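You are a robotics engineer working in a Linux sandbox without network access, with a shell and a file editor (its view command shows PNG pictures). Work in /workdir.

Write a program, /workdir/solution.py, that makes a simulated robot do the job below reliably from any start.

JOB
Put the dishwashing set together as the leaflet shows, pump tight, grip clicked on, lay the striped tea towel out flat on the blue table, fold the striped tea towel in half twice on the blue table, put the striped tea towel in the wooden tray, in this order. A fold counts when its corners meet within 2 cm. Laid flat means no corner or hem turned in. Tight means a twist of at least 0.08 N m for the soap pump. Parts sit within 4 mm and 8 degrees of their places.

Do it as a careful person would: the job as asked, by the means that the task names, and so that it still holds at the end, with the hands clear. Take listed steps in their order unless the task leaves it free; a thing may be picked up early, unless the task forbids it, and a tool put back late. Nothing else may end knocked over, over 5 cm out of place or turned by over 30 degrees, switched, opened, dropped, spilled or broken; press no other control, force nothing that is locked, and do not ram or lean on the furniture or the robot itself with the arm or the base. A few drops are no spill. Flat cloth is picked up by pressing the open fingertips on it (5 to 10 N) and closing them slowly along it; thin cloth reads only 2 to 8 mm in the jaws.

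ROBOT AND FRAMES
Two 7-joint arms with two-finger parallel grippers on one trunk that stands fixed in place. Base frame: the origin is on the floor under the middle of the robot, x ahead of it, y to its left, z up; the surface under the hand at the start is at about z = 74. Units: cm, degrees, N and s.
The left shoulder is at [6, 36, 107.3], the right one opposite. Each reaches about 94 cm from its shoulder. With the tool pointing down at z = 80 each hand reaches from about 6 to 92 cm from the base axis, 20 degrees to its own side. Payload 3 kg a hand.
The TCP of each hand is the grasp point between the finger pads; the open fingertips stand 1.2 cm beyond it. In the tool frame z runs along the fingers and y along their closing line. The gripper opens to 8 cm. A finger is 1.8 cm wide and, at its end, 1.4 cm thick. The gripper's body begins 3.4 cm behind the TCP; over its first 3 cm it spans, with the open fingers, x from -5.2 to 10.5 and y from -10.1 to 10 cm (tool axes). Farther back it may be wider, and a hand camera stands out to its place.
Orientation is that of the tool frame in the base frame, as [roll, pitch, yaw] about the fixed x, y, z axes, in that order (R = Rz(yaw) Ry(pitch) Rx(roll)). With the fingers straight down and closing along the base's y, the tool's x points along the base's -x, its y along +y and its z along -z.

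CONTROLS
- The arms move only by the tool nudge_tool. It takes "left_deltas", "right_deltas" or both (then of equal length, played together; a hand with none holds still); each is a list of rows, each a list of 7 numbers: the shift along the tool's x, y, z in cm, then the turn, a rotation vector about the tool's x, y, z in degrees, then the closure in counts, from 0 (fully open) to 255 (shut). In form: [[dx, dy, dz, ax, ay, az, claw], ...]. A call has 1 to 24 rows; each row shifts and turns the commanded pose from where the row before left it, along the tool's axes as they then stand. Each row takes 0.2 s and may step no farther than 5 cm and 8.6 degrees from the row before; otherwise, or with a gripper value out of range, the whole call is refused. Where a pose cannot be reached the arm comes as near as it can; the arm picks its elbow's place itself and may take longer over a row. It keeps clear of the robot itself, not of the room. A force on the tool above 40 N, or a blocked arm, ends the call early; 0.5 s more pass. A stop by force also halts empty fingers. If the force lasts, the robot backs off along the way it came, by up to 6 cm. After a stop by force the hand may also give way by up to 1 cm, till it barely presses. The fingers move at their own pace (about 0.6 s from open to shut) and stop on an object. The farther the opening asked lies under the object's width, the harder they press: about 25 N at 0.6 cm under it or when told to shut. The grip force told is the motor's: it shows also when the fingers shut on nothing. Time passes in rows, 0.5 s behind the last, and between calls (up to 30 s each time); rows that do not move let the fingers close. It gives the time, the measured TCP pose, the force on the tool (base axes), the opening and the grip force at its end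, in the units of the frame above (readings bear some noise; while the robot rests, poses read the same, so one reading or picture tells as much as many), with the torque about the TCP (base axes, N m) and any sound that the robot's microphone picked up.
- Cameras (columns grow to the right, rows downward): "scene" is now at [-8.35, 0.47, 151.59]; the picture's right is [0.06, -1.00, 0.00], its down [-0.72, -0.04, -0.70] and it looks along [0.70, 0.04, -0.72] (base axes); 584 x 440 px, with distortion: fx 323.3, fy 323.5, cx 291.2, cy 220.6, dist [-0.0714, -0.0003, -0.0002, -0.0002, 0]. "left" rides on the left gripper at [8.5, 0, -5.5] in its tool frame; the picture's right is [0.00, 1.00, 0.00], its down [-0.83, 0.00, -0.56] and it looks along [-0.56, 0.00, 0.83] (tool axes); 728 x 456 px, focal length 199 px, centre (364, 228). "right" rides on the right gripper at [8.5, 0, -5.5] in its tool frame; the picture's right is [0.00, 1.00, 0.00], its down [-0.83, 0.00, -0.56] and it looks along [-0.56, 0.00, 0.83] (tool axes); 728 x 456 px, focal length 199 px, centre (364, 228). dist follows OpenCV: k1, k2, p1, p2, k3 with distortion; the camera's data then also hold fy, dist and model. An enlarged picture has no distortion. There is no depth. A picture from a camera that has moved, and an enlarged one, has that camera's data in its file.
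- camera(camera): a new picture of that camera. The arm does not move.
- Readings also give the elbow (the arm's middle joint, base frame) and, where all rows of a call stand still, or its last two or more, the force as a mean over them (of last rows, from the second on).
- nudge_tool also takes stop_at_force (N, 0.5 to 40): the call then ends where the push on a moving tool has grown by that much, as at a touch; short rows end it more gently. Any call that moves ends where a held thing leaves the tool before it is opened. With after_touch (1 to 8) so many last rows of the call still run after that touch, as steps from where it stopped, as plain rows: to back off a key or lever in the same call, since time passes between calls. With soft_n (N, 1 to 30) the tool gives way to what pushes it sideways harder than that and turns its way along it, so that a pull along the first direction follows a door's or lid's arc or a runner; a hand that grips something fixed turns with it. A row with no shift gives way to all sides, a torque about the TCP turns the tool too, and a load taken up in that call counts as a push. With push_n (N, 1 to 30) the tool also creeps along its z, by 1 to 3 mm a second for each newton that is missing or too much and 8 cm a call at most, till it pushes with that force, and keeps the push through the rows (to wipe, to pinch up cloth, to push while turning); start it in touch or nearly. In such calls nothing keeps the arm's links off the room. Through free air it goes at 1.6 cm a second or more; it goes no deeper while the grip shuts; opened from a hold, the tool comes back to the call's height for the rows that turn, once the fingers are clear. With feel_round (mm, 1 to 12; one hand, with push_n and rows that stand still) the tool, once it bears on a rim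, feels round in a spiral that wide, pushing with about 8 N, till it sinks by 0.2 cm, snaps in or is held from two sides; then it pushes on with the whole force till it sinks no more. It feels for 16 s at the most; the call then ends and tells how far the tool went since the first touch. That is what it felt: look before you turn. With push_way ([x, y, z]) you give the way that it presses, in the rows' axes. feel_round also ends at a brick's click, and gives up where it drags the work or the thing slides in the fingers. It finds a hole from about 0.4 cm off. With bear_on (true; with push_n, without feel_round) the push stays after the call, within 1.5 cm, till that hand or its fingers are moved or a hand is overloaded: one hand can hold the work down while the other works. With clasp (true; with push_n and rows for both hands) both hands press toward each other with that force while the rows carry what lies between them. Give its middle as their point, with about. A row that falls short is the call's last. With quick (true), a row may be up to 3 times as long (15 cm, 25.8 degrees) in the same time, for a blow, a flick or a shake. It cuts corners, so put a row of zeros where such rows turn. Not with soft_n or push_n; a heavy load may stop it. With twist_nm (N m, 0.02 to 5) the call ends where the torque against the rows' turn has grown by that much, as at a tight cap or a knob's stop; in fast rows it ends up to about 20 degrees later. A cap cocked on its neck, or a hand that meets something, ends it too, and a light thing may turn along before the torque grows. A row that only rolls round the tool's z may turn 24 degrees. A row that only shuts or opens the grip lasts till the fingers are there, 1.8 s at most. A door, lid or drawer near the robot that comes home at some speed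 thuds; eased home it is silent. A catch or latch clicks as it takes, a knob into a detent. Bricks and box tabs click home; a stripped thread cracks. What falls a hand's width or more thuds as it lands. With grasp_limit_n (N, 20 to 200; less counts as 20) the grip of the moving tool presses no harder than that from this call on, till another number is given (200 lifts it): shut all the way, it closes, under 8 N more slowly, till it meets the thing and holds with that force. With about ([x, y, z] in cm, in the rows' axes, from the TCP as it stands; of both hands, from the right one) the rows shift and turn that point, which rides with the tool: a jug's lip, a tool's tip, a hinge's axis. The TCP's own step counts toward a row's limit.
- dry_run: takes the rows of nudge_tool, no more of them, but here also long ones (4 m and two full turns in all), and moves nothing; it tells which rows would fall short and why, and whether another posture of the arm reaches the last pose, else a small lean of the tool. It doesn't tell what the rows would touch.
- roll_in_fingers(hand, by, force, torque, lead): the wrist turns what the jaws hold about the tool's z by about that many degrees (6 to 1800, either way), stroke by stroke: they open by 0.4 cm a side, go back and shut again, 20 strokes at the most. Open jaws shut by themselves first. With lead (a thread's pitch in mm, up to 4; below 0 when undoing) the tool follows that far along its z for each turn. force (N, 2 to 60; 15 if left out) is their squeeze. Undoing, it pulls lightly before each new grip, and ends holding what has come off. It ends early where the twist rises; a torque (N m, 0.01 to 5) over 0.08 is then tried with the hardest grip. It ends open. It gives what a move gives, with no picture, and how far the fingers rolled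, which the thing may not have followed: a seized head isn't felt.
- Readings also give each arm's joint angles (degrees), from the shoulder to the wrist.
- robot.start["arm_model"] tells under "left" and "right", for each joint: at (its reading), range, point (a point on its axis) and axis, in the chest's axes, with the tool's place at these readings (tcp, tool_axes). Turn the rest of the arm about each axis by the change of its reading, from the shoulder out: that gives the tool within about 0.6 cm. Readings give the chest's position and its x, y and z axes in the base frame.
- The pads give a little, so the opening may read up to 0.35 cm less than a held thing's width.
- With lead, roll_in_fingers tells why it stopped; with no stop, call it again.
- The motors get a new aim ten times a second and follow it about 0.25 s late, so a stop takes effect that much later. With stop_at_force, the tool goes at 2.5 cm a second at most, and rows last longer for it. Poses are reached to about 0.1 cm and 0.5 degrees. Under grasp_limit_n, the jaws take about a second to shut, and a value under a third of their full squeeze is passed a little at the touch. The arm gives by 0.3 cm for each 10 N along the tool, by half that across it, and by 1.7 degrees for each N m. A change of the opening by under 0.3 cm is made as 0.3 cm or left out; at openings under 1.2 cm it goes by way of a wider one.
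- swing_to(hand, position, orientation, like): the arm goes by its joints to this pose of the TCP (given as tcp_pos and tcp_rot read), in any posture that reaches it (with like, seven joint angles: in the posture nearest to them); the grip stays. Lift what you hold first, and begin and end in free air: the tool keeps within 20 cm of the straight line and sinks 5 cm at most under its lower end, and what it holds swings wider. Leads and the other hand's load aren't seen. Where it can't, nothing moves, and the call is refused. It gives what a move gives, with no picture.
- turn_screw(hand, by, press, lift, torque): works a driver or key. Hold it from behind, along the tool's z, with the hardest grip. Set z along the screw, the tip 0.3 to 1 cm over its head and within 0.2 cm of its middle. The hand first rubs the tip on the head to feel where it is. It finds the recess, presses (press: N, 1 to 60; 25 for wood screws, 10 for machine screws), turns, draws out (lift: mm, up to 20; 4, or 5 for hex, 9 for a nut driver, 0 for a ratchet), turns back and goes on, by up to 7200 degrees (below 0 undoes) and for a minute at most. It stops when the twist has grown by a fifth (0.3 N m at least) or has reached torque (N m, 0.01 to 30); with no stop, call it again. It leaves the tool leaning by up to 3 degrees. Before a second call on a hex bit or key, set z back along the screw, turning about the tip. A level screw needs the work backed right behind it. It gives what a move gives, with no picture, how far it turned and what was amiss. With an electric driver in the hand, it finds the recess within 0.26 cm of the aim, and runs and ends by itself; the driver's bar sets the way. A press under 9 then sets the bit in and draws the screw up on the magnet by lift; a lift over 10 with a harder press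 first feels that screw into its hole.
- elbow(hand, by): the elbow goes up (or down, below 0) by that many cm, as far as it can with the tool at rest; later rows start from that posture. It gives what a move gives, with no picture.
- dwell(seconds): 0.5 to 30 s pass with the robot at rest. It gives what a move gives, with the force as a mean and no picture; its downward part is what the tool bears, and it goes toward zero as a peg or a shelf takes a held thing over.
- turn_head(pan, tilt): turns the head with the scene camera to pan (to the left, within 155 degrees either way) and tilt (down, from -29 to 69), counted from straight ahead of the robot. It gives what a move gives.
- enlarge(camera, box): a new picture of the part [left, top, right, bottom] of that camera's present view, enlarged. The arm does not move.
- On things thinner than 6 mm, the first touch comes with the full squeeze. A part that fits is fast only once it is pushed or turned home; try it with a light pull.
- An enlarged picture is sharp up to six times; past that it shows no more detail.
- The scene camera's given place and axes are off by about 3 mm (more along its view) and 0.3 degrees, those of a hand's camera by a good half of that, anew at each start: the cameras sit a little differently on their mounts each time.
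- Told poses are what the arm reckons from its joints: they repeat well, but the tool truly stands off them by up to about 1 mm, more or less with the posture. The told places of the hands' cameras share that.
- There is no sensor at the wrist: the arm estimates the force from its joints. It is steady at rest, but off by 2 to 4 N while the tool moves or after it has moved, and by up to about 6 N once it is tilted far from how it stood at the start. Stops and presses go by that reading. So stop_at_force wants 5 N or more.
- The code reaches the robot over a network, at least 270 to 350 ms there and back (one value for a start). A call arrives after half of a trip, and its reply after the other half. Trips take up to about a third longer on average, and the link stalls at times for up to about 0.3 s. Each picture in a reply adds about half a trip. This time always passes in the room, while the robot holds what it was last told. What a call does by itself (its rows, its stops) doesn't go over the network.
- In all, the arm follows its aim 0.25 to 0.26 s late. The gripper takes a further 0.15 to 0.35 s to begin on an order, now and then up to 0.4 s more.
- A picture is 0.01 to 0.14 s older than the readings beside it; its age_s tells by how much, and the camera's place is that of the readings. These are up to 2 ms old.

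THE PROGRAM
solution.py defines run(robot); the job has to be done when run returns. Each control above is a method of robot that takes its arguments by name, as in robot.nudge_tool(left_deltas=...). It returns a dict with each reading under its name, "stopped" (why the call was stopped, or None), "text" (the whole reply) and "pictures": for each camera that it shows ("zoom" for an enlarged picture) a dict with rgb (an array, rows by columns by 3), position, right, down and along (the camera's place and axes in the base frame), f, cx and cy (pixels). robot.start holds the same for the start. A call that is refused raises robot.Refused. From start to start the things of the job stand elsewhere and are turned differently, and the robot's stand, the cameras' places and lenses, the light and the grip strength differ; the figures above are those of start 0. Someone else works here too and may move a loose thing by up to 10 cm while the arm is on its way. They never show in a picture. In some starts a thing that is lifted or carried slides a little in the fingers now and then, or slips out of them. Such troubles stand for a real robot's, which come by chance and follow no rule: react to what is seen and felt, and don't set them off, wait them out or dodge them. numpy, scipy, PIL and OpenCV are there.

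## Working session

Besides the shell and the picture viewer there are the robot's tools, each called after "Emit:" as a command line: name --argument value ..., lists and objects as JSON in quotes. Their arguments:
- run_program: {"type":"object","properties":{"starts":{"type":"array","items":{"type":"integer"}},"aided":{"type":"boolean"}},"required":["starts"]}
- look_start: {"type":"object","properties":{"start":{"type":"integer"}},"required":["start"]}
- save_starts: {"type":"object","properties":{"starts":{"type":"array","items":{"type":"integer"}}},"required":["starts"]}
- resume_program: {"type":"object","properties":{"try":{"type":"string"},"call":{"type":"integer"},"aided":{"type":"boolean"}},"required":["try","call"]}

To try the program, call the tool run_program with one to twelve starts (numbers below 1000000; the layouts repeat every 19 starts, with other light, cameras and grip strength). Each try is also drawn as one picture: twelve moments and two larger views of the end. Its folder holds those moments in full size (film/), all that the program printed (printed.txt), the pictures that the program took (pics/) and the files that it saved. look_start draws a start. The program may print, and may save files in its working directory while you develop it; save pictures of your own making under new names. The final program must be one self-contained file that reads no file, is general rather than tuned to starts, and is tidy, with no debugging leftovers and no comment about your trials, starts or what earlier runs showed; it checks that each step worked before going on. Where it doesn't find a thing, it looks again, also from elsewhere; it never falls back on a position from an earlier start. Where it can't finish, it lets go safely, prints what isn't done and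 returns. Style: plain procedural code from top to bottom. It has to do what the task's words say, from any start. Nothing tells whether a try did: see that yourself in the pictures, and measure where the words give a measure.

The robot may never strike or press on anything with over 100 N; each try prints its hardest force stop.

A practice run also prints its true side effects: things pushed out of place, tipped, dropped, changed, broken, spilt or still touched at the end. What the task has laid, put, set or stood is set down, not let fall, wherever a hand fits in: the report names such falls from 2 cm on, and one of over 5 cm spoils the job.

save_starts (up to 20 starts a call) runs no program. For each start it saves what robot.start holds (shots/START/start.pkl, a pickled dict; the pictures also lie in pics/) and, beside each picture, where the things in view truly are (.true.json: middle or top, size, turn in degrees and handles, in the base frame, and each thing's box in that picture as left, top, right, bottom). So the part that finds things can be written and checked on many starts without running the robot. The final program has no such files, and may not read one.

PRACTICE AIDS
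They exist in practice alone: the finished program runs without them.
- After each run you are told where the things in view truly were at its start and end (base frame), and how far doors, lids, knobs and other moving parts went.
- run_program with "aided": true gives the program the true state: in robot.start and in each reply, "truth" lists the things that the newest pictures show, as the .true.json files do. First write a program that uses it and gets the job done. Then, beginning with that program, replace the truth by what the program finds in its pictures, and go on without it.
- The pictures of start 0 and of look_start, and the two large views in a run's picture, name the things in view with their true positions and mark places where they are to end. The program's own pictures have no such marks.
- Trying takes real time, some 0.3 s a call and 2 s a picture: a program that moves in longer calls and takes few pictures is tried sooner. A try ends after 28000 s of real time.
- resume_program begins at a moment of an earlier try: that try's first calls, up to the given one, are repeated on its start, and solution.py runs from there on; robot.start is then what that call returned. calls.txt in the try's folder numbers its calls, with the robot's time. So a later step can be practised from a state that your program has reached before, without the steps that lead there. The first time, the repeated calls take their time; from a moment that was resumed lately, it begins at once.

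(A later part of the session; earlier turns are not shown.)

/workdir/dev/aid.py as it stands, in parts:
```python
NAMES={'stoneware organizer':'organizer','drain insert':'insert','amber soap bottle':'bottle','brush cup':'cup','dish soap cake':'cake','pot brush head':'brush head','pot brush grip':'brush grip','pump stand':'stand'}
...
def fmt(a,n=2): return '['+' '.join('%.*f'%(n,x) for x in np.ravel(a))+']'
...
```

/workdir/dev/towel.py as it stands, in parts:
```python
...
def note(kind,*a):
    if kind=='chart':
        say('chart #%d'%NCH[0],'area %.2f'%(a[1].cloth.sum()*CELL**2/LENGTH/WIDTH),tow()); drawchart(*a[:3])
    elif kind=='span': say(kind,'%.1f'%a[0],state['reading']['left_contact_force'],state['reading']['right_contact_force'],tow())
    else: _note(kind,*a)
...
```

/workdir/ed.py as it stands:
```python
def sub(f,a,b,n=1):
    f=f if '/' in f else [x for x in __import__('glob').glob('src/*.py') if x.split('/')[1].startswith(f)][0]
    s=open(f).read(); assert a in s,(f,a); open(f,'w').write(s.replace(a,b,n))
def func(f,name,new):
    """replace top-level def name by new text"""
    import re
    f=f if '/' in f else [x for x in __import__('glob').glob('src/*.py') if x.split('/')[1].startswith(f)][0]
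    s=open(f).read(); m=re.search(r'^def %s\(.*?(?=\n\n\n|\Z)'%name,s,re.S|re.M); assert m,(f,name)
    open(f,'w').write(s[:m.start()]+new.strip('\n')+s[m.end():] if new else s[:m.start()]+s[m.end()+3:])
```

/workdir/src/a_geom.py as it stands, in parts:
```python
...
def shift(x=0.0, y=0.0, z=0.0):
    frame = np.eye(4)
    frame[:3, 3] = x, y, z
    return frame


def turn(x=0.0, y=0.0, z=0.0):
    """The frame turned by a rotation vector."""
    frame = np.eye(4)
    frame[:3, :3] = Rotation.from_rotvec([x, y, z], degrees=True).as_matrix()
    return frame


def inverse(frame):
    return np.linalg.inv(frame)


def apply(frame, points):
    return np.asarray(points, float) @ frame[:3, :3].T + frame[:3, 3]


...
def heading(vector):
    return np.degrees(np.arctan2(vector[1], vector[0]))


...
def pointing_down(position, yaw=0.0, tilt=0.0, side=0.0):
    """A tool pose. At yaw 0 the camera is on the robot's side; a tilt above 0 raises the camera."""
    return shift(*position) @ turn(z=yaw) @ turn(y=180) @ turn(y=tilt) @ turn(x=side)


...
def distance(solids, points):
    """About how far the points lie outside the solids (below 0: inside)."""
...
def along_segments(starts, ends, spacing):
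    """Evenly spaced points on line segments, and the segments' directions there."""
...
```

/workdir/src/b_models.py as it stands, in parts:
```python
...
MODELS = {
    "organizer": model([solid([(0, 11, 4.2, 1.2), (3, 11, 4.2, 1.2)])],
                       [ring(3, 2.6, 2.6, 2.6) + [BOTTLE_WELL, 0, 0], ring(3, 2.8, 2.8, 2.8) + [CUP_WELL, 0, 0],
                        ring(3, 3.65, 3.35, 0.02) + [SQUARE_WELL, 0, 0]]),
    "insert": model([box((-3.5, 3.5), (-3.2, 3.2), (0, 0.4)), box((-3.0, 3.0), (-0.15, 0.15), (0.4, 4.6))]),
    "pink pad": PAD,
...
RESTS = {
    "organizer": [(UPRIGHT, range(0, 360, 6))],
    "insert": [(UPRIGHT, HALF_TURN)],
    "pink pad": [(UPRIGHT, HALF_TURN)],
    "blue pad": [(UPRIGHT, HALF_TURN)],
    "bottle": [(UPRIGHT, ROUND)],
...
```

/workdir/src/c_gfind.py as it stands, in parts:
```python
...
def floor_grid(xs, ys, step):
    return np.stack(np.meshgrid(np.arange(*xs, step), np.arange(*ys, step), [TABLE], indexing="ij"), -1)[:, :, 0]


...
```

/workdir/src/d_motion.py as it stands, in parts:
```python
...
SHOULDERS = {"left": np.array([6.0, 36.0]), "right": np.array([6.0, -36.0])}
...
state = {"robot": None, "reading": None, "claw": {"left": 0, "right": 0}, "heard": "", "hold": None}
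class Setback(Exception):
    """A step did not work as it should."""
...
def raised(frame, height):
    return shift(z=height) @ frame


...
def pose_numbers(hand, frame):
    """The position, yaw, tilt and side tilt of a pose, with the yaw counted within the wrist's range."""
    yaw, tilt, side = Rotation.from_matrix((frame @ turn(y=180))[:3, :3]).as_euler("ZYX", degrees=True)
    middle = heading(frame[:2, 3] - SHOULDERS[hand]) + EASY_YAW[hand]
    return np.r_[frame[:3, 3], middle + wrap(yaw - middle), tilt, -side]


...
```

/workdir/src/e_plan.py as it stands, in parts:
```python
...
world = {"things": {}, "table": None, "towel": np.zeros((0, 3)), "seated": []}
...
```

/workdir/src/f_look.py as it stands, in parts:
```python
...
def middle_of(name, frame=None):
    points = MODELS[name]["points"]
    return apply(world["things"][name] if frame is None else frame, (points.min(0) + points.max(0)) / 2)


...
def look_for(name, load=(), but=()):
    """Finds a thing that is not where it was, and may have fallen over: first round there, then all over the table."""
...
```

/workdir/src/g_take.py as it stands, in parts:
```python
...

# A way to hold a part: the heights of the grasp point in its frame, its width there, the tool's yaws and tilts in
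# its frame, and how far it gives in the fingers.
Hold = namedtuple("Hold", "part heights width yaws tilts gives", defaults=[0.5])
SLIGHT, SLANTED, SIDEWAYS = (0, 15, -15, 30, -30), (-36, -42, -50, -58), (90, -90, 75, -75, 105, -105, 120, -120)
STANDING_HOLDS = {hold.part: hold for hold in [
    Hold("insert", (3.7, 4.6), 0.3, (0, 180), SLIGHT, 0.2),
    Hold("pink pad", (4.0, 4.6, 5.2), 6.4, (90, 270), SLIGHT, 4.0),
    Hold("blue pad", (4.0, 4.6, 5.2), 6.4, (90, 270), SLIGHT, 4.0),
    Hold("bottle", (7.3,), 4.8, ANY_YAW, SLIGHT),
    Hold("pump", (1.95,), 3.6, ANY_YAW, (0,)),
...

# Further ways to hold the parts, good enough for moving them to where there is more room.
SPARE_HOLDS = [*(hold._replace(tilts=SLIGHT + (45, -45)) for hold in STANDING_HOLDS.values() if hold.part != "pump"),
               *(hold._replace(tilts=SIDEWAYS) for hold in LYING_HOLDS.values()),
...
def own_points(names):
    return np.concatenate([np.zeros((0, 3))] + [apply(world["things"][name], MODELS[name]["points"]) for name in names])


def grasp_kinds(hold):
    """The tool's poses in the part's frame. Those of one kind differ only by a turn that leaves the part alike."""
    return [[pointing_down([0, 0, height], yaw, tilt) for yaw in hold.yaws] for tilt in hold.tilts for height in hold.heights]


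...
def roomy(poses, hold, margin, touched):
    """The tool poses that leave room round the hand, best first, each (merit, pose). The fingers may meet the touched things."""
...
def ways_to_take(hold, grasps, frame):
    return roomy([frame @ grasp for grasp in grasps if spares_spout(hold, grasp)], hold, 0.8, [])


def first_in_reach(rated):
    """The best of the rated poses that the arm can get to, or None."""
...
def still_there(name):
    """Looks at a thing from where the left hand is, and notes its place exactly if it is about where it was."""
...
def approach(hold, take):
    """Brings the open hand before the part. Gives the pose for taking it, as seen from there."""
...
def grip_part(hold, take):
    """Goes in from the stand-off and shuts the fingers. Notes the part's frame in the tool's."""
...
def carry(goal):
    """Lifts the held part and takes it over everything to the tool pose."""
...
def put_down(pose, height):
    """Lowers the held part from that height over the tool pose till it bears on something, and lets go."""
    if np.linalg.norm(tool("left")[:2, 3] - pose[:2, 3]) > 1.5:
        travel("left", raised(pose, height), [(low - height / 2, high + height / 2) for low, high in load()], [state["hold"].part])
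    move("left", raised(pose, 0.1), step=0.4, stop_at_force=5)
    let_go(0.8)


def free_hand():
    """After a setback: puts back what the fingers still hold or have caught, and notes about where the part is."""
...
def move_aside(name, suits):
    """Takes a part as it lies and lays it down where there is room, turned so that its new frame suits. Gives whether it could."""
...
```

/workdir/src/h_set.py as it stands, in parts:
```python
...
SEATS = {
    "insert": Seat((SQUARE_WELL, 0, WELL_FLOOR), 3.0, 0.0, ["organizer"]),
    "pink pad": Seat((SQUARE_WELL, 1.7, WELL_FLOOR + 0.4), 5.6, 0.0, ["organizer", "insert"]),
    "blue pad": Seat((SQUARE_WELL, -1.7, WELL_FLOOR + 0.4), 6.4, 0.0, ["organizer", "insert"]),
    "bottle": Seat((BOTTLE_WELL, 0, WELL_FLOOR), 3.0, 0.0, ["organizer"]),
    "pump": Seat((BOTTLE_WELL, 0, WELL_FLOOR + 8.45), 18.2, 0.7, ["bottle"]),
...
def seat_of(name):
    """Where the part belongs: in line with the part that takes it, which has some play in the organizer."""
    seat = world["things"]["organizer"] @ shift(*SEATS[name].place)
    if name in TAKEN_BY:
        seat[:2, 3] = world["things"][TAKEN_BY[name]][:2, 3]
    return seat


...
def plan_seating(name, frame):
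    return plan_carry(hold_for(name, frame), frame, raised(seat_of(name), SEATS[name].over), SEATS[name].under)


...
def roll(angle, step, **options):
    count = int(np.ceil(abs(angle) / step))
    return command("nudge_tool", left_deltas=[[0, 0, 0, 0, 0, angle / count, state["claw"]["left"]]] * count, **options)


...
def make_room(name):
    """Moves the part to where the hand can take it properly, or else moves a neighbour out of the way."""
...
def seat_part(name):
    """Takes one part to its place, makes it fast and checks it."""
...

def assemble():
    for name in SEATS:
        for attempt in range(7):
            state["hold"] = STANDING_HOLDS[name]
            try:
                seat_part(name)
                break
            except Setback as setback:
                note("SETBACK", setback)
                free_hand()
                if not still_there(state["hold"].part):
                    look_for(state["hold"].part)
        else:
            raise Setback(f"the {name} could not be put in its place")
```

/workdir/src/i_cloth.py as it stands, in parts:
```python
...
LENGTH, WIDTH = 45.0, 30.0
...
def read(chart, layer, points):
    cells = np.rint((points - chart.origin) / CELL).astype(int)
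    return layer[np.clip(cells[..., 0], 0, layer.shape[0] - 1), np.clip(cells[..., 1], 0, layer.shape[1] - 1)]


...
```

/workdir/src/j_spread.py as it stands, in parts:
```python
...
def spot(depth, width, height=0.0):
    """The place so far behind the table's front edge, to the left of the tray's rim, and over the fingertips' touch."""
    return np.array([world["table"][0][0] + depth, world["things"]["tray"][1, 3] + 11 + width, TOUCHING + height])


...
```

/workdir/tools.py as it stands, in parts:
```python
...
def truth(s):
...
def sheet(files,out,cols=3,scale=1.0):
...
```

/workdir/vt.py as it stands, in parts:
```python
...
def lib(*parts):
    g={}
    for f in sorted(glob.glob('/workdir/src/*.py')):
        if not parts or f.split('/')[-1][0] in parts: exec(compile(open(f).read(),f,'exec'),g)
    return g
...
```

```bash
cd /workdir && cat /tmp/t9.py; cat vt.py tools.py; cat src/c_gfind.py; nproc
```

```text
import sys; sys.path.insert(0,'/workdir')
from vt import *
g=lib(*'abcdefgh')
exec(open('/workdir/dev/aid.py').read().replace("open('log.txt','w')","open('/tmp/log.txt','w')"),g); globals().update(g)
g['within_reach']=lambda h,goals: np.linalg.norm(apply(goals[-1],[0,0,-20])-[6,36,107.3])<79
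g['tool']=lambda h: pointing_down([40,40,100])
out=[]
g['note']=lambda k,*a: out.append((k,a))
class Done(Exception): pass
def appr(*a): raise Done
g['approach']=appr
for s in map(int,sys.argv[1:]):
    tt=tools.truth(s); W=world['things']; W.clear(); pads=[]
    for t in tt:
        if t['name'] in NAMES and 'pump' != NAMES[t['name']]: W[NAMES[t['name']]]=shift(*t['centre'][:2],74)@turn(z=t['yaw'])
        if t['name']=='scouring pad': pads.append(shift(*t['centre'][:2],74)@turn(z=t['yaw']))
        if t['name']=='leaflet': W['leaflet']=shift(*t['centre'][:2],74)@turn(z=t['yaw']+90)@shift(x=-9.65)
        if t['name']=='blue table': x,y=t['top'][:2]; world['table']=(x-30,x+30),(y-60,y+60)
        if t['name']=='striped tea towel':
            c=np.array(t['corners'])[:,:2]; m=c.mean(0)
            world['towel']=np.array([[*(m+(a+(b-a)*s-m)*k),74+h] for a,b in zip(c,np.roll(c,1,0)) for s in np.linspace(0,1,12) for k,h in ((1,1),(1,3),(.7,5),(.3,7))])
        if t['name']=='soap pump':
            F=turn(z=t['yaw']+{14:29,15:-38,17:-14}.get(s,-44))@RESTS['pump'][s==14][0] if t['tilt'] else turn(z=t['yaw']+180)
            W['pump']=shift(*(np.array(t['centre'])+([-.4,1.78,-.27] if s==14 else [0,0,.08])-F[:3,:3]@[0,.9,-1]))@F
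    W['pink pad'],W['blue pad']=pads
    line=f'{s}:'; t0=time.time()
    for n in SEATS:
        out.clear(); p=plan_seating(n,W[n])
        if p is None:
            try: make_room(n)
            except Done: line+=f' [{n} aside {out[-1][1]}]'
            except Setback: line+=f' [{n} STUCK]'
        else: line+=' %s %.1f'%(n.split()[-1][:4],out[-1][1][1])+(' t%.0f/%.0f s%.0f'%(pose_numbers('left',p[0])[4],pose_numbers('left',p[1])[4],pose_numbers('left',p[0])[5]) if abs(p[0][2,2])<.99 else '')
        W[n]=seat_of(n)@turn(z=180)
    print(line,round(time.time()-t0),flush=True)
# vision test helpers
import glob, json, sys, time, numpy as np, cv2
import tools
def lib(*parts):
    g={}
    for f in sorted(glob.glob('/workdir/src/*.py')):
        if not parts or f.split('/')[-1][0] in parts: exec(compile(open(f).read(),f,'exec'),g)
    return g
NAMES={'stoneware organizer':'organizer','drain insert':'insert','amber soap bottle':'bottle','brush cup':'cup','dish soap cake':'cake','pot brush head':'brush head','pot brush grip':'brush grip','pump stand':'stand','soap pump':'pump'}
def draw(g,view,shape,frame,others=(),img=None,col=(0,255,0),k=1):
    im=view['rgb'][:,:,::-1].copy() if img is None else img
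    P,_=g['outline'](view,shape,frame,others)
    for u,v in g['project'](view,P):
        cv2.circle(im,(int((u*k-.5)*16),int((v*k-.5)*16)),14,col,-1,cv2.LINE_AA,4)
    return im
def crop(g,view,shape,frame,size=360,gamma=1.0,others=(),pad=1.15):
    uv=g['project'](view,g['apply'](frame,shape['points']))
    c=(uv.min(0)+uv.max(0))/2; h=np.ptp(uv,axis=0).max()/2*pad
    k=size/2/h
    M=np.array([[k,0,size/2-k*c[0]+.5*k-.5],[0,k,size/2-k*c[1]+.5*k-.5]])
    im=cv2.warpAffine(view['rgb'][:,:,::-1].copy(),M,(size,size),flags=cv2.INTER_CUBIC)
    im=(255*(im/255.)**gamma).astype(np.uint8)
    P,_=g['outline'](view,shape,frame,others)
    for u,v in (g['project'](view,P)-c)*k+size/2:
        cv2.circle(im,(int((u-.5)*16),int((v-.5)*16)),12,(0,255,0),-1,cv2.LINE_AA,4)
    return im
def view(g,f):
    v=tools.load(f); v['shades']=g['shades'](v['rgb']); v['blockers']=[]; return v

def tool_of(c):
    A=np.c_[c['right'],c['down'],c['along']]@np.linalg.inv(np.array([[0,1,0],[-.827,0,-.562],[-.562,0,.827]]).T)
    U,_,V=np.linalg.svd(A); T=np.eye(4); T[:3,:3]=U@V; T[:3,3]=c['position']-T[:3,:3]@[8.5,0,-5.5]; return T
def hand_view(g,f,w=8):
    c=tools.load(f); return g['as_view'](c,[(g['hand_model'](w),tool_of(c))])
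import pickle, json, numpy as np, cv2, glob
def truth(s):
    out={}
    for c in ('scene','left','right'):
        seen={}
        for t in json.load(open(f'/workdir/shots/{s}/pics/000_{c}.true.json'))['things']:
            k=t['name']; 
            key=(k,tuple(t.get('centre',t.get('top'))))
            out[key]=t
    return list(out.values())
def sheet(files,out,cols=3,scale=1.0):
    ims=[cv2.imread(f) if isinstance(f,str) else f for f in files]
    ims=[cv2.resize(i,None,fx=scale,fy=scale,interpolation=cv2.INTER_AREA if scale<1 else cv2.INTER_CUBIC) for i in ims]
    h=max(i.shape[0] for i in ims); w=max(i.shape[1] for i in ims)
    rows=(len(ims)+cols-1)//cols
    S=np.zeros((rows*h,cols*w,3),np.uint8)
    for k,i in enumerate(ims):
        S[k//cols*h:k//cols*h+i.shape[0],k%cols*w:k%cols*w+i.shape[1]]=i
    cv2.imwrite(out,S)
def load(f):
    c={k:(np.array(v) if isinstance(v,list) else v) for k,v in json.load(open(f.replace('.png','.json'))).items()}
    c['rgb']=cv2.imread(f)[:,:,::-1].copy(); return c
def proj(c,P):
    d=np.asarray(P,float)-c['position']
    z=d@c['along']; x=d@c['right']/z; y=d@c['down']/z
    if 'dist' in c:
        r2=x*x+y*y; s=1+c['dist'][0]*r2+c['dist'][1]*r2*r2; x=x*s; y=y*s
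    return np.stack([c['cx']+c['f']*x,c['cy']+c.get('fy',c['f'])*y],-1)
def rect(c,o,a,b,ra,rb,s=40,grid=True,gain=1.0):
    A,B=np.meshgrid(np.arange(ra[0],ra[1],1/s),np.arange(rb[1],rb[0],-1/s))
    uv=proj(c,np.array(o)+A[...,None]*np.array(a)+B[...,None]*np.array(b)).astype(np.float32)
    im=cv2.remap(c['rgb'][:,:,::-1].copy(),uv[...,0],uv[...,1],cv2.INTER_CUBIC)
    im=(255*(im/255.)**(1/gain)).astype(np.uint8)
    if grid:
        ov=im.copy()
        for x in range(int(np.ceil(ra[0])),int(ra[1])+1):
            u=int(round((x-ra[0])*s)); cv2.line(ov,(u,0),(u,im.shape[0]),(0,255,255),1); cv2.putText(im,str(x),(u+2,12),0,.4,(0,255,255))
        for y in range(int(np.ceil(rb[0])),int(rb[1])+1):
            v=int(round((rb[1]-y)*s)); cv2.line(ov,(0,v),(im.shape[1],v),(0,255,255),1); cv2.putText(im,str(y),(2,v-2),0,.4,(0,255,255))
        im=cv2.addWeighted(im,.75,ov,.25,0)
    return im
# ---------------------------------------------------------------- finding things in pictures

def floor_grid(xs, ys, step):
    return np.stack(np.meshgrid(np.arange(*xs, step), np.arange(*ys, step), [TABLE], indexing="ij"), -1)[:, :, 0]


def as_view(picture, blockers=(), table_blueness=None):
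    """A picture with its shades, counted from the table's. In a wide view the table is the bluest large patch."""
    view = {key: np.array(picture[key], float) for key in ("position", "right", "down", "along", "f", "cx", "cy")}
    tones = shades(picture["rgb"])
    flat = tones[::3, ::3].reshape(-1, 3)
    flat = flat[(flat[:, 2] - flat[:, 1] < 0.55) & (flat[:, 0] >= min(4.0, np.median(flat[:, 0])))]
    blueness = flat[:, 2] - flat[:, 1]
    if table_blueness is None:
        table_blueness = np.percentile(blueness, 97) - 0.02
    misfit = np.abs(blueness - table_blueness)
    table = np.median(flat[misfit < max(0.04, np.percentile(misfit, 1))], axis=0)
    view.update(rgb=picture["rgb"], shades=tones - table, table_blueness=table[2] - table[1],
                blockers=list(blockers), likeness={})
    return view


def likeness(view, name):
    """For each pixel, from 0 to 1: how much it has the thing's colour rather than the table's."""
    if name not in view["likeness"]:
        own, table = (np.exp(-0.5 * (((view["shades"] - mean) / spread) ** 2).sum(-1))
                      for mean, spread in (COLOURS[name], COLOURS["table"]))
        view["likeness"][name] = (own / (own + table + 0.03)).astype(np.float32)
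    return view["likeness"][name]


def silhouette(view, bodies):
    mask = np.zeros(view["rgb"].shape[:2], np.uint8)
    for shape, frame in bodies:
        for body in shape["solids"]:
            pixels = project(view, apply(frame, body["rings"].reshape(-1, 3)))
            cv2.fillConvexPoly(mask, cv2.convexHull(np.clip(pixels, -2e4, 2e4).astype(np.int32)), 1)
    return mask > 0


def coloured_points(name, count):
    """Points on the thing that have its colour: all but the pump's tube, which hangs below its frame."""
    points = MODELS[name]["points"]
    return RANDOM.choice(points[points[:, 2] > -0.1], count)


def colour_share(views, name, frame, others):
    """How far the thing's colour fills its outline and ends there, from 0 to 1."""
    points = apply(frame, coloured_points(name, 300))
    points += 0.12 * (points.mean(0) - points)
    within, around = [], []
    for view in views:
        chances, hiding = likeness(view, name), others + view["blockers"]
        within.append(sample(chances, project(view, points)[None])[0][unhidden(view, points, hiding)])
        scale = view["f"] / np.linalg.norm(points.mean(0) - view["position"])
        away = cv2.distanceTransform(1 - silhouette(view, [(MODELS[name], frame)]).astype(np.uint8), cv2.DIST_L2, 3) / scale
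        around.append(chances[(away > 0.3) & (away < 1.0) & ~silhouette(view, hiding)])
    within, around = np.concatenate(within), np.concatenate(around)
    return within.sum() / max(len(within), 100) * (1 - 0.8 * around.sum() / max(len(around), 1))


def tube_share(views, frame, others):
    """How much of the lying pump's tube shows as a pale line that differs from both its sides, from 0 to 1."""
    points = apply(frame, np.outer(np.linspace(-6.5, -0.5, 20), [0, 0, 1]))
    collar = dict(MODELS["pump"], solids=MODELS["pump"]["solids"][1:])
    across = 0.7 * unit(np.cross(frame[:3, 2], [0, 0, 1]))
    shown = []
    for view in views:
        line, one, other = sample(view["shades"], project(view, points + np.array([0 * across, across, -across])[:, None]))
        contrast = np.minimum(*(np.linalg.norm((line - side) * [1, 2, 2], axis=1) for side in (one, other)))
        pale = (contrast > 0.06) & (line[:, 0] > -0.6) & (np.abs(line[:, 1:] - [0.13, -0.15]) < 0.15).all(1)
        shown += list(pale[unhidden(view, points, [(collar, frame), *others, *view["blockers"]])])
    return min(1.5 * (sum(shown) + 2) / (len(shown) + 3), 1)


def on_table(name, rotation):
    """The thing turned so, lying on the table at the base frame's origin."""
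    points = apply(rotation, MODELS[name]["points"])
    return shift(z=TABLE - points[:, 2].min()) @ rotation


def table_ways(yaws):
    """The ways in which a thing's place on the table may differ from a guess."""
    slides = [[0.6, 0, 0, 0, 0, 0], [0, 0.6, 0, 0, 0, 0]]
    return slides if yaws is ROUND else slides + [[0, 0, 0, 0, 0, 0.4 * yaws.step]]


def resting_ways(name, frame):
    """The same for a thing at the frame. The pump may also have rolled."""
    upright_and_round = RESTS[name][0][1] is ROUND and frame[2, 2] > 0.9
    ways = table_ways(ROUND if upright_and_round else range(0, 360, 6) if name in ("organizer", "tray") else FULL_TURN)
    return ways + [[0, 0, 0, *8 * frame[:3, 2]]] if name == "pump" and frame[2, 2] < 0.9 else ways


def likely_places(views, name, rest, yaws, area, others):
    """The few places in the area where the thing's colour shows best."""
    size = np.ptp(MODELS[name]["points"], axis=0).max()
    grid = floor_grid(*area, np.clip(size / 10, 0.7, 1.5)).reshape(-1, 3) * [1, 1, 0]
    points = coloured_points(name, 30 + int(2 * size))
    maps = []
    for view in views:
        chances = np.minimum(likeness(view, name), np.where(silhouette(view, others + view["blockers"]), 0.3, 1))
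        window = int(3 * size * view["f"] / (view["position"][2] - TABLE))
        maps.append((chances * (1 - ndimage.uniform_filter(chances, window))).astype(np.float32))
    frames = [turn(z=yaw) @ on_table(name, rest) for yaw in yaws]
    scores = np.zeros((len(frames), len(grid)))
    for scored, frame in zip(scores, frames):
        shown = np.zeros(len(grid))
        for view, chances in zip(views, maps):
            pixels = project(view, grid[:, None] + apply(frame, points))
            scored += sample(chances, pixels, cv2.BORDER_CONSTANT).mean(1)
            shown += inside(view, pixels, 0).mean(1)
        scored /= np.maximum(shown, 0.8) + 0.1
    places, floor = [], max(0.15, 0.55 * scores.max())
    while scores.max() > floor and len(places) < min(6 + len(yaws), 30):
        which, where = np.unravel_index(scores.argmax(), scores.shape)
        places.append(shift(*grid[where]) @ frames[which])
        alike = np.abs(wrap(np.subtract(yaws, yaws[which]))) < 25
        scores[np.ix_(alike, np.linalg.norm(grid - grid[where], axis=1) < max(2.5, size / 4))] = 0
    return places


def judge(views, name, frame, ways, others, spreads=(1.0, 0.4, 0.15)):
    """Fits the thing from a guess. Gives how well edges and colour agree (0 to 1), and its frame."""
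    frame, quality = fit(views, MODELS[name], frame, ways, others, spreads)
    if name == "pump" and frame[2, 2] < 0.9:
        quality *= 0.4 + 0.6 * tube_share(views, frame, others)
    return quality * colour_share(views, name, frame, others), frame


def overlaps(name, frame, others):
    """Whether the thing would reach into one of the other bodies."""
    points = apply(frame, MODELS[name]["points"])
    return any((distance(shape["solids"], apply(inverse(place), points)) < -0.25).mean() > 0.02 for shape, place in others)


def search(views, name, rests, area, others):
    """The best match for the thing in the area, ((x from, to), (y from, to)), as judge gives it."""
    matches = [(*judge(views, name, place, table_ways(yaws), others, (1.6, 0.7)), yaws)
               for rest, yaws in rests for place in likely_places(views, name, rest, yaws, area, others)]
    matches = [match for match in matches if not overlaps(name, match[1], others)]
    if not matches:
        return 0.0, None
    _, frame, yaws = max(matches, key=lambda match: match[0])
    best = judge(views, name, frame, table_ways(yaws), others)
    sizes = np.ptp(MODELS[name]["points"], axis=0)
    length = frame[:3, :3] @ np.where(sizes == sizes.max(), sizes, 0) * [1, 1, 0]
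    for _ in range(2):
        if yaws is ROUND:
            guesses = [shift(x, y) @ best[1] for x, y in ((1.3, 0), (-1.3, 0), (0, 1.3), (0, -1.3))]
        else:
            guesses = [moved(best[1], [[*length, 0, 0, 0], [0, 0, 0, 0, 0, 1]], [along, yaw])
                       for along in (-0.1, 0, 0.1) for yaw in (0, 90, 180)]
        best = max([best] + [judge(views, name, guess, table_ways(yaws), others, (1.4, 0.5, 0.2)) for guess in guesses],
                   key=lambda match: match[0])
    return best


def table_area(view):
    """Where the blue table's top is: (front, back), (right, left)."""
    grid = floor_grid((10, 130), (-110, 120), 0.5)
    blue = sample(likeness(view, "table"), project(view, grid), cv2.BORDER_CONSTANT) > 0.25
    cover = ndimage.uniform_filter(blue.astype(float), (122, 240), mode="constant")
    guess = shift(*grid[np.unravel_index(cover.argmax(), cover.shape)] + [0.5, 0, 0])
    x, y = fit([view], MODELS["table"], guess, table_ways(ROUND))[0][:2, 3]
    return (x - 30, x + 30), (y - 60, y + 60)


def find_leaflet(view, area):
    """The leaflet's foot is where a stretch of its width hides the table, with blue before and beside it."""
    (_, back), (right, left) = area
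    board = np.array([[0.51 * z, y, z] for y in np.arange(-25.5, 26) for z in (-2, -1, 1, 2, 4, 6)])
    signs = np.where((np.abs(board[:, 1]) < 21) & (board[:, 2] > 0), -1, 1)
    grid = floor_grid((back - 35, back - 10), (right + 20, left - 20), 0.5).reshape(-1, 3)
    blue = sample(likeness(view, "table"), project(view, grid[:, None] + board))
    return fit([view], MODELS["leaflet"], shift(*grid[(blue @ signs).argmax()]), table_ways(range(0, 360, 6)))[0]


2
```

```bash
cd /workdir && cat > /tmp/lay.py <<'EOF'
import sys; sys.path.insert(0,'/workdir')
from vt import *
g=lib(*'abcdefghijkl')
exec(open('/workdir/dev/aid.py').read().replace("open('log.txt','w')","open('/tmp/log.txt','w')"),g); globals().update(g)
g['within_reach']=lambda h,goals: np.linalg.norm(apply(goals[-1],[0,0,-20])-[6,36,107.3])<79
g['tool']=lambda h: pointing_down([40,40,100])
out=[]
g['note']=lambda k,*a: out.append((k,a))
def setup(s):
    tt=tools.truth(s); W=world['things']; W.clear(); pads=[]; world['seated'].clear()
    for t in tt:
        if t['name'] in NAMES and 'pump' != NAMES[t['name']]: W[NAMES[t['name']]]=shift(*t['centre'][:2],74)@turn(z=t['yaw'])
        if t['name']=='scouring pad': pads.append(shift(*t['centre'][:2],74)@turn(z=t['yaw']))
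        if t['name']=='leaflet': W['leaflet']=shift(*t['centre'][:2],74)@turn(z=t['yaw']+90)@shift(x=-9.65)
        if t['name']=='blue table': x,y=t['top'][:2]; world['table']=(x-30,x+30),(y-60,y+60)
        if 'tray' in t['name']: W['tray']=shift(*(t.get('centre') or t['top'])[:2],74)
        if t['name']=='striped tea towel':
            c=np.array(t['corners'])[:,:2]; m=c.mean(0)
            world['towel']=np.array([[*(m+(a+(b-a)*s-m)*k),74+h] for a,b in zip(c,np.roll(c,1,0)) for s in np.linspace(0,1,12) for k,h in ((1,1),(1,3),(.7,5),(.3,7))])
        if t['name']=='soap pump':
            F=turn(z=t['yaw']+{14:29,15:-38,17:-14}.get(s,-44))@RESTS['pump'][s==14][0] if t['tilt'] else turn(z=t['yaw']+180)
            W['pump']=shift(*(np.array(t['centre'])+([-.4,1.78,-.27] if s==14 else [0,0,.08])-F[:3,:3]@[0,.9,-1]))@F
    W['pink pad'],W['blue pad']=pads
    return W
def diagram(s,extra=None,k=3):
    (f,b),(r,l)=world['table']; im=np.full((62*k+14,122*k,3),255,np.uint8)
    px=lambda p:(int((l+1-p[1])*k),int((b+1-p[0])*k))
    cv2.rectangle(im,px((f,r)),px((b,l)),(255,200,150),-1)
    cv2.rectangle(im,px(spot(NEAR,LEFT)),px(spot(NEAR+WIDTH,LEFT-LENGTH)),(0,200,255),1)
    for p in world['towel']: cv2.circle(im,px(p),1,(0,200,255),-1)
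    for n,F in world['things'].items():
        col={'organizer':(0,0,255),'stand':(0,90,140),'leaflet':(255,255,255),'tray':(0,90,140)}.get(n,(60,60,60))
        cv2.fillConvexPoly(im,cv2.convexHull(np.array([px(p) for p in apply(F,MODELS[n]['points'])])),col)
    if extra is not None: cv2.polylines(im,[cv2.convexHull(np.array([px(p) for p in apply(extra,MODELS['organizer']['points'])]))],True,(0,140,0),2); cv2.circle(im,px(apply(extra,[6.4,0,0])),4,(0,140,0),-1)
    cv2.putText(im,'%d f%d sh'%(s,f),(2,62*k+11),0,.4,(0,0,0)); cv2.circle(im,(px((0,36))[0],62*k+6),4,(255,0,0),-1)
    return im
EOF
cat > /tmp/t21.py <<'EOF'
exec(open('/tmp/lay.py').read())
ims=[]
for s in range(19): setup(s); ims.append(diagram(s))
tools.sheet(ims,'/workdir/v.png',4)
EOF
rm -f v.png; python /tmp/t21.py
```

```text
(no output)
```

View /workdir/v.png

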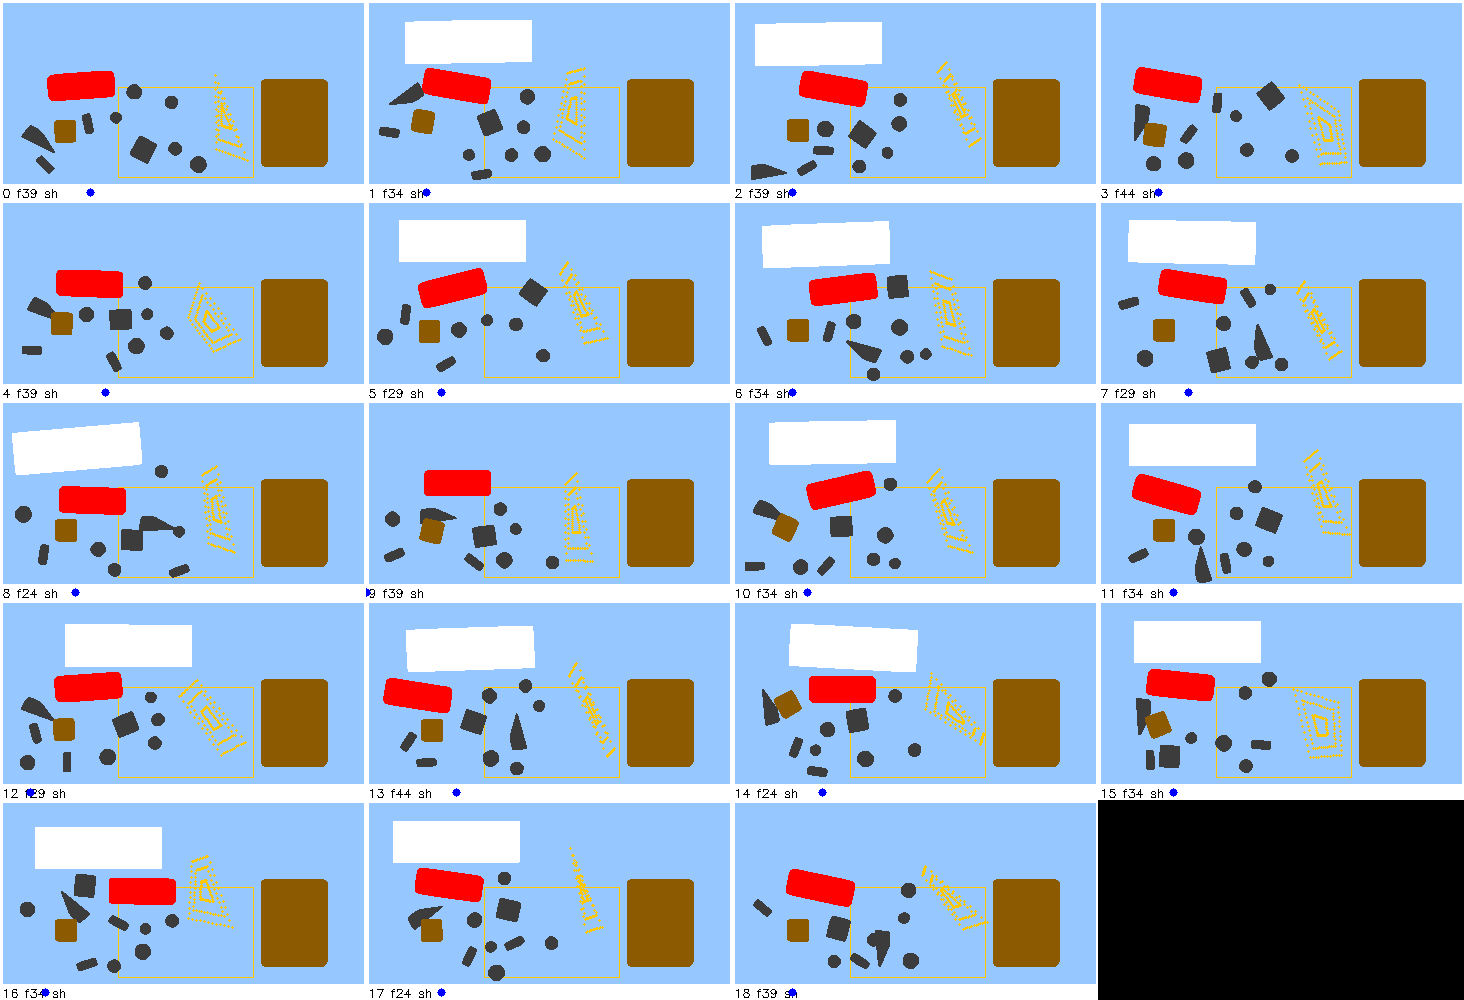

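```bash
cd /workdir && python - <<'EOF'
from ed import *
sub('g_take','''# A way to hold a part: the heights of the grasp point in its frame, its width there, the tool's yaws and tilts in
# its frame, and how far it gives in the fingers.
Hold = namedtuple("Hold", "part heights width yaws tilts gives", defaults=[0.5])''','''# A way to hold a part: the heights of the grasp point in its frame, its width there, the tool's yaws and tilts in
# its frame, how far it gives in the fingers, and the grasp point's x.
Hold = namedtuple("Hold", "part heights width yaws tilts gives x", defaults=[0.5, 0.0])''')
sub('g_take','pointing_down([0, 0, height], yaw, tilt)','pointing_down([hold.x, 0, height], yaw, tilt)')
sub('h_set','''def assemble():
    for name in SEATS:
        for attempt in range(7):
            state["hold"] = STANDING_HOLDS[name]
            try:
                seat_part(name)
                break
            except Setback as setback:
                note("SETBACK", setback)
                free_hand()
                if not still_there(state["hold"].part):
                    look_for(state["hold"].part)
        else:
            raise Setback(f"the {name} could not be put in its place")
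''','''def leaves_room_for_towel(frame):
    return apply(frame, MODELS["organizer"]["points"])[:, 1].min() > spot(0, LEFT + 11)[1]


def organizer_places():
    """Frames for the organizer that leave room for the towel, the handiest first, each with its gap to the loose parts."""
    (front, back), (_, left) = world["table"]
    frame, rim = world["things"]["organizer"], MODELS["organizer"]["solids"][0]["rings"][1]
    rim = np.r_[rim, along_segments(rim, np.roll(rim, -1, 0), 1.5)[0]]
    fixed, loose = (cKDTree(own_points(names)[:, :2]) for names in (["stand", "leaflet"], SEATS))
    rated = []
    for centre in floor_grid((front + 6, back - 6), (left - 22, left - 5), 1.5).reshape(-1, 3):
        for yaw in range(-90, 91, 10):
            place = shift(*centre) @ turn(z=heading(frame[:2, 0]) + yaw)
            points = apply(place, rim)[:, :2]
            room = min(fixed.query(points)[0].min(), 2 * (points[:, 0].min() - front), 2 * (left - points[:, 1].max()))
            if room > 2 and leaves_room_for_towel(place):
                gap = loose.query(np.r_[points, apply(place, np.outer(range(-9, 10, 3), [1, 0, 0]))[:, :2]])[0].min()
                reach = np.abs(np.linalg.norm(points - SHOULDERS["left"], axis=1) - 51).max()
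                rated.append((min(room, 6) / 2 + min(gap, 4) + 3 * (gap > 1.5) - max(reach - 15, 0) - abs(yaw) / 60, place, gap))
    return [option[1:] for option in sorted(rated, key=lambda option: -option[0])]


def shift_organizer():
    """Carries the empty organizer, by its partition, to the end of the table. Loose parts in its way are moved first."""
    while not leaves_room_for_towel(raised(shift(y=2) @ world["things"]["organizer"], 0)):
        for place, gap in organizer_places()[:30]:
            if gap < 1.5:
                part = min(SEATS, key=lambda part: distance(MODELS["organizer"]["solids"], apply(inverse(place), own_points([part]))).min())
                if move_aside(part, lambda frame: np.linalg.norm(middle_of(part, frame) - place[:3, 3]) > 20):
                    look_for(part)
                    break
                continue
            takes = ways_to_take(PARTITION, sum(grasp_kinds(PARTITION), []), world["things"]["organizer"])
            change = place @ inverse(world["things"]["organizer"])
            takes = [option for option in takes if roomy([change @ option[1]], PARTITION, 0.8, [])]
            take = first_in_reach(takes)
            if take is not None and first_in_reach([(0, change @ take)]) is not None:
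                note("shift", fmt(pose_numbers("left", take), 0), fmt(pose_numbers("left", change @ take), 0))
                grip_part(PARTITION, approach(PARTITION, take))
                carry(raised(change @ take, 2))
                put_down(change @ take, 2)
                look_for("organizer")
                break
        else:
            raise Setback("there is no room for the organizer beside the towel's place")


def persist(step, hold):
    """Does a step with the held kind of part, and after a setback finds that part again and starts over."""
    for _ in range(7):
        state["hold"] = hold
        try:
            return step()
        except Setback as setback:
            note("SETBACK", setback)
            free_hand()
            if not still_there(state["hold"].part):
                look_for(state["hold"].part)
    raise Setback(f"the {hold.part} could not be put in its place")


def assemble():
    persist(shift_organizer, PARTITION)
    for name in SEATS:
        persist(lambda: seat_part(name), STANDING_HOLDS[name])
''')
sub('h_set','while not leaves_room_for_towel(raised(shift(y=2) @ world["things"]["organizer"], 0)):','while not leaves_room_for_towel(shift(y=2) @ world["things"]["organizer"]):')
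sub('g_take','''
# Further ways to hold''','''PARTITION = Hold("organizer", (2.6,), 1.4, (90, 270), (0, 12, -12), 0.5, 2.1)

# Further ways to hold''')
EOF
cat > /tmp/t21.py <<'EOF'
exec(open('/tmp/lay.py').read())
ims=[]
class Done(Exception): pass
g['approach']=lambda h,t:t
def gp(h,t): state['hold']=h; state['held']=inverse(t)@world['things'][h.part]
g['grip_part']=gp; g['carry']=lambda p:0; g['look_for']=lambda n:0
def pd(p,h): world['things'][state['hold'].part]=p@state['held']
g['put_down']=pd
for s in map(int,sys.argv[1:]):
    W=setup(s); out.clear(); t0=time.time(); old=W['organizer']
    if 'leaflet' not in W: W['leaflet']=shift(*spot(39,55)[:2],74)
    try: shift_organizer()
    except Setback as e: print('STUCK',e)
    line=f'{s}: %.0fs '%(time.time()-t0)+' '.join(str(o) for o in out)+'\n     '; ims.append(diagram(s,old))
    for n in SEATS:
        out.clear(); p=plan_seating(n,W[n])
        if p is None:
            try: make_room(n); line+=f' [{n} aside]'
            except Setback: line+=f' [{n} STUCK]'
        else: line+=' %s %.1f'%(n.split()[-1][:4],out[-1][1][1])
        W[n]=seat_of(n)@turn(z=180); world['seated'].append(n)
    print(line,round(time.time()-t0),flush=True)
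    cv2.imwrite('/tmp/lay%02d.png'%s,ims[-1])
EOF
rm -f v.png; (python /tmp/t21.py 0 1 2 3 4 5 6 7 8 9 > /tmp/o1.txt 2>&1 &  python /tmp/t21.py 10 11 12 13 14 15 16 17 18 > /tmp/o2.txt 2>&1; wait); cat /tmp/o1.txt /tmp/o2.txt; python -c "
import tools,glob; tools.sheet(sorted(glob.glob('/tmp/lay??.png')),'v.png',4)"
```

```text
0: 1s ('shift', ('[72 37 77 4 12 0]', '[69 48 77 14 12 -0]'))
      inse 2.8 pad 3.4 pad 3.1 bott 3.6 pump 1.8 cup 2.3 cake 2.6 head 2.9 grip 3.2 4
1: 1s ('shift', ('[67 24 77 -10 -0 0]', '[42 38 77 0 -0 -0]'))
      inse 2.4 pad 2.9 pad 3.1 bott 3.6 [pump aside] cup 2.0 cake 2.5 head 2.6 grip 3.1 5
2: 1s ('shift', ('[71 20 77 -10 12 -0]', '[67 40 77 10 12 -0]'))
      inse 2.5 pad 2.8 pad 3.3 bott 3.6 pump 2.5 cup 2.0 cake 2.6 head 2.9 grip 3.2 5
3: 1s ('shift', ('[78 35 77 -10 -0 0]', '[61 50 77 -90 -0 -0]'))
      inse 2.8 pad 3.4 pad 3.3 bott 3.6 [pump aside] cup 2.5 cake 2.8 head 3.0 grip 3.4 5
STUCK there is no room for the organizer beside the towel's place
4: 4s ('aside', ('pink pad', 6.4, '[51 60 78 -2 -0 0]', '[49 9 74]', 0))
      inse 2.1 pad 3.3 pad 3.4 bott 3.6 pump 2.4 cup 2.3 cake 2.4 head 2.8 grip 3.2 8
5: 1s ('shift', ('[62 30 77 14 12 -0]', '[63 42 77 -6 12 0]'))
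      inse 3.3 pad 2.9 pad 2.7 bott 3.6 pump 3.1 cup 2.3 cake 2.6 head 2.8 grip 3.2 3
6: 1s ('shift', ('[66 17 77 -173 12 -0]', '[65 38 77 -173 12 -0]'))
      inse 2.8 pad 3.4 pad 3.1 bott 3.6 pump 2.5 cup 2.3 cake 2.6 head 2.9 grip 3.2 4
7: 1s ('aside', ('pink pad', 6.4, '[56 56 78 16 -0 -0]', '[48 4 74]', 0)) ('shift', ('[62 32 77 -9 12 0]', '[60 48 77 1 12 -0]'))
      inse 2.0 pad 3.0 pad 2.9 bott 3.6 pump 2.3 cup 2.3 cake 2.6 head 2.8 grip 3.2 5
8: 2s ('aside', ('cup', 5.2, '[48 53 77 -34 -15 -0]', '[52 2 74]', 0)) ('shift', ('[52 28 77 -2 12 -0]', '[54 43 77 8 12 -0]'))
      inse 2.2 pad 2.6 pad 3.3 bott 3.4 pump 2.3 cup 2.3 cake 2.6 head 2.4 grip 3.2 5
9: 2s ('aside', ('blue pad', 6.4, '[49 26 78 23 -15 -0]', '[70 25 74]', 0)) ('shift', ('[73 8 77 -0 -0 -0]', '[46 21 77 -0 -0 -0]'))
      inse 3.5 pad 3.3 pad 3.2 bott 3.6 [pump aside] cup 2.4 cake 2.8 head 2.8 grip 3.2 5
10: 1s ('shift', ('[66 23 77 13 12 -0]', '[66 42 77 -17 12 -0]'))
      inse 2.5 pad 3.5 pad 3.2 bott 3.3 [pump aside] cup 2.3 cake 2.5 head 2.8 grip 3.1 7
11: 1s ('shift', ('[64 36 77 -16 12 -0]', '[65 43 77 4 12 -0]'))
      inse 2.5 pad 3.0 pad 2.6 bott 3.6 [pump aside] cup 2.3 cake 2.5 head 2.8 grip 3.2 5
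12: 1s ('shift', ('[62 14 77 4 -0 -0]', '[62 27 77 -26 -0 -0]'))
      inse 2.9 [pink pad aside] pad 3.0 bott 3.4 [pump aside] cup 2.3 cake 2.5 head 2.8 grip 3.2 5
13: 0s 
      [insert aside] pad 1.8 pad 3.4 bott 3.6 pump 2.3 cup 2.3 cake 2.5 head 2.8 grip 3.2 3
14: 2s ('aside', ('pump', 0.46, '[55 55 78 22 3 3]', '[34 -5 74]', 0)) ('shift', ('[56 27 77 -0 -0 -0]', '[47 58 77 -80 -0 -0]'))
      [insert aside] pad 2.9 pad 1.8 bott 3.6 pump 2.6 cup 2.1 cake 2.7 head 2.9 grip 3.0 7
15: 1s ('shift', ('[67 31 77 -6 -0 0]', '[46 53 77 -86 -0 -0]'))
      inse 3.4 pad 1.2 pad 3.2 bott 3.5 [pump aside] cup 2.4 cake 2.7 head 2.9 grip 3.1 6
16: 2s ('aside', ('bottle', 4.8, '[59 42 81 -43 0 -0]', '[44 -14 74]', 0)) ('shift', ('[65 2 77 -1 -0 0]', '[51 43 77 -91 -0 -0]'))
      inse 3.4 pad 3.3 pad 3.3 bott 3.6 [pump aside] cup 2.3 cake 2.7 head 2.9 grip 3.1 7
17: 1s ('shift', ('[57 31 77 -8 0 0]', '[58 45 77 2 -0 -0]'))
      inse 2.9 pad 2.9 pad 1.3 bott 3.6 [pump aside] cup 2.0 cake 2.6 head 2.7 grip 3.1 5
18: 1s ('shift', ('[71 24 77 -12 0 -0]', '[47 40 77 -2 -0 0]'))
      [insert aside] pad 1.8 pad 3.3 bott 3.6 [pump aside] cup 2.0 cake 2.5 head 2.8 grip 3.2 5
```

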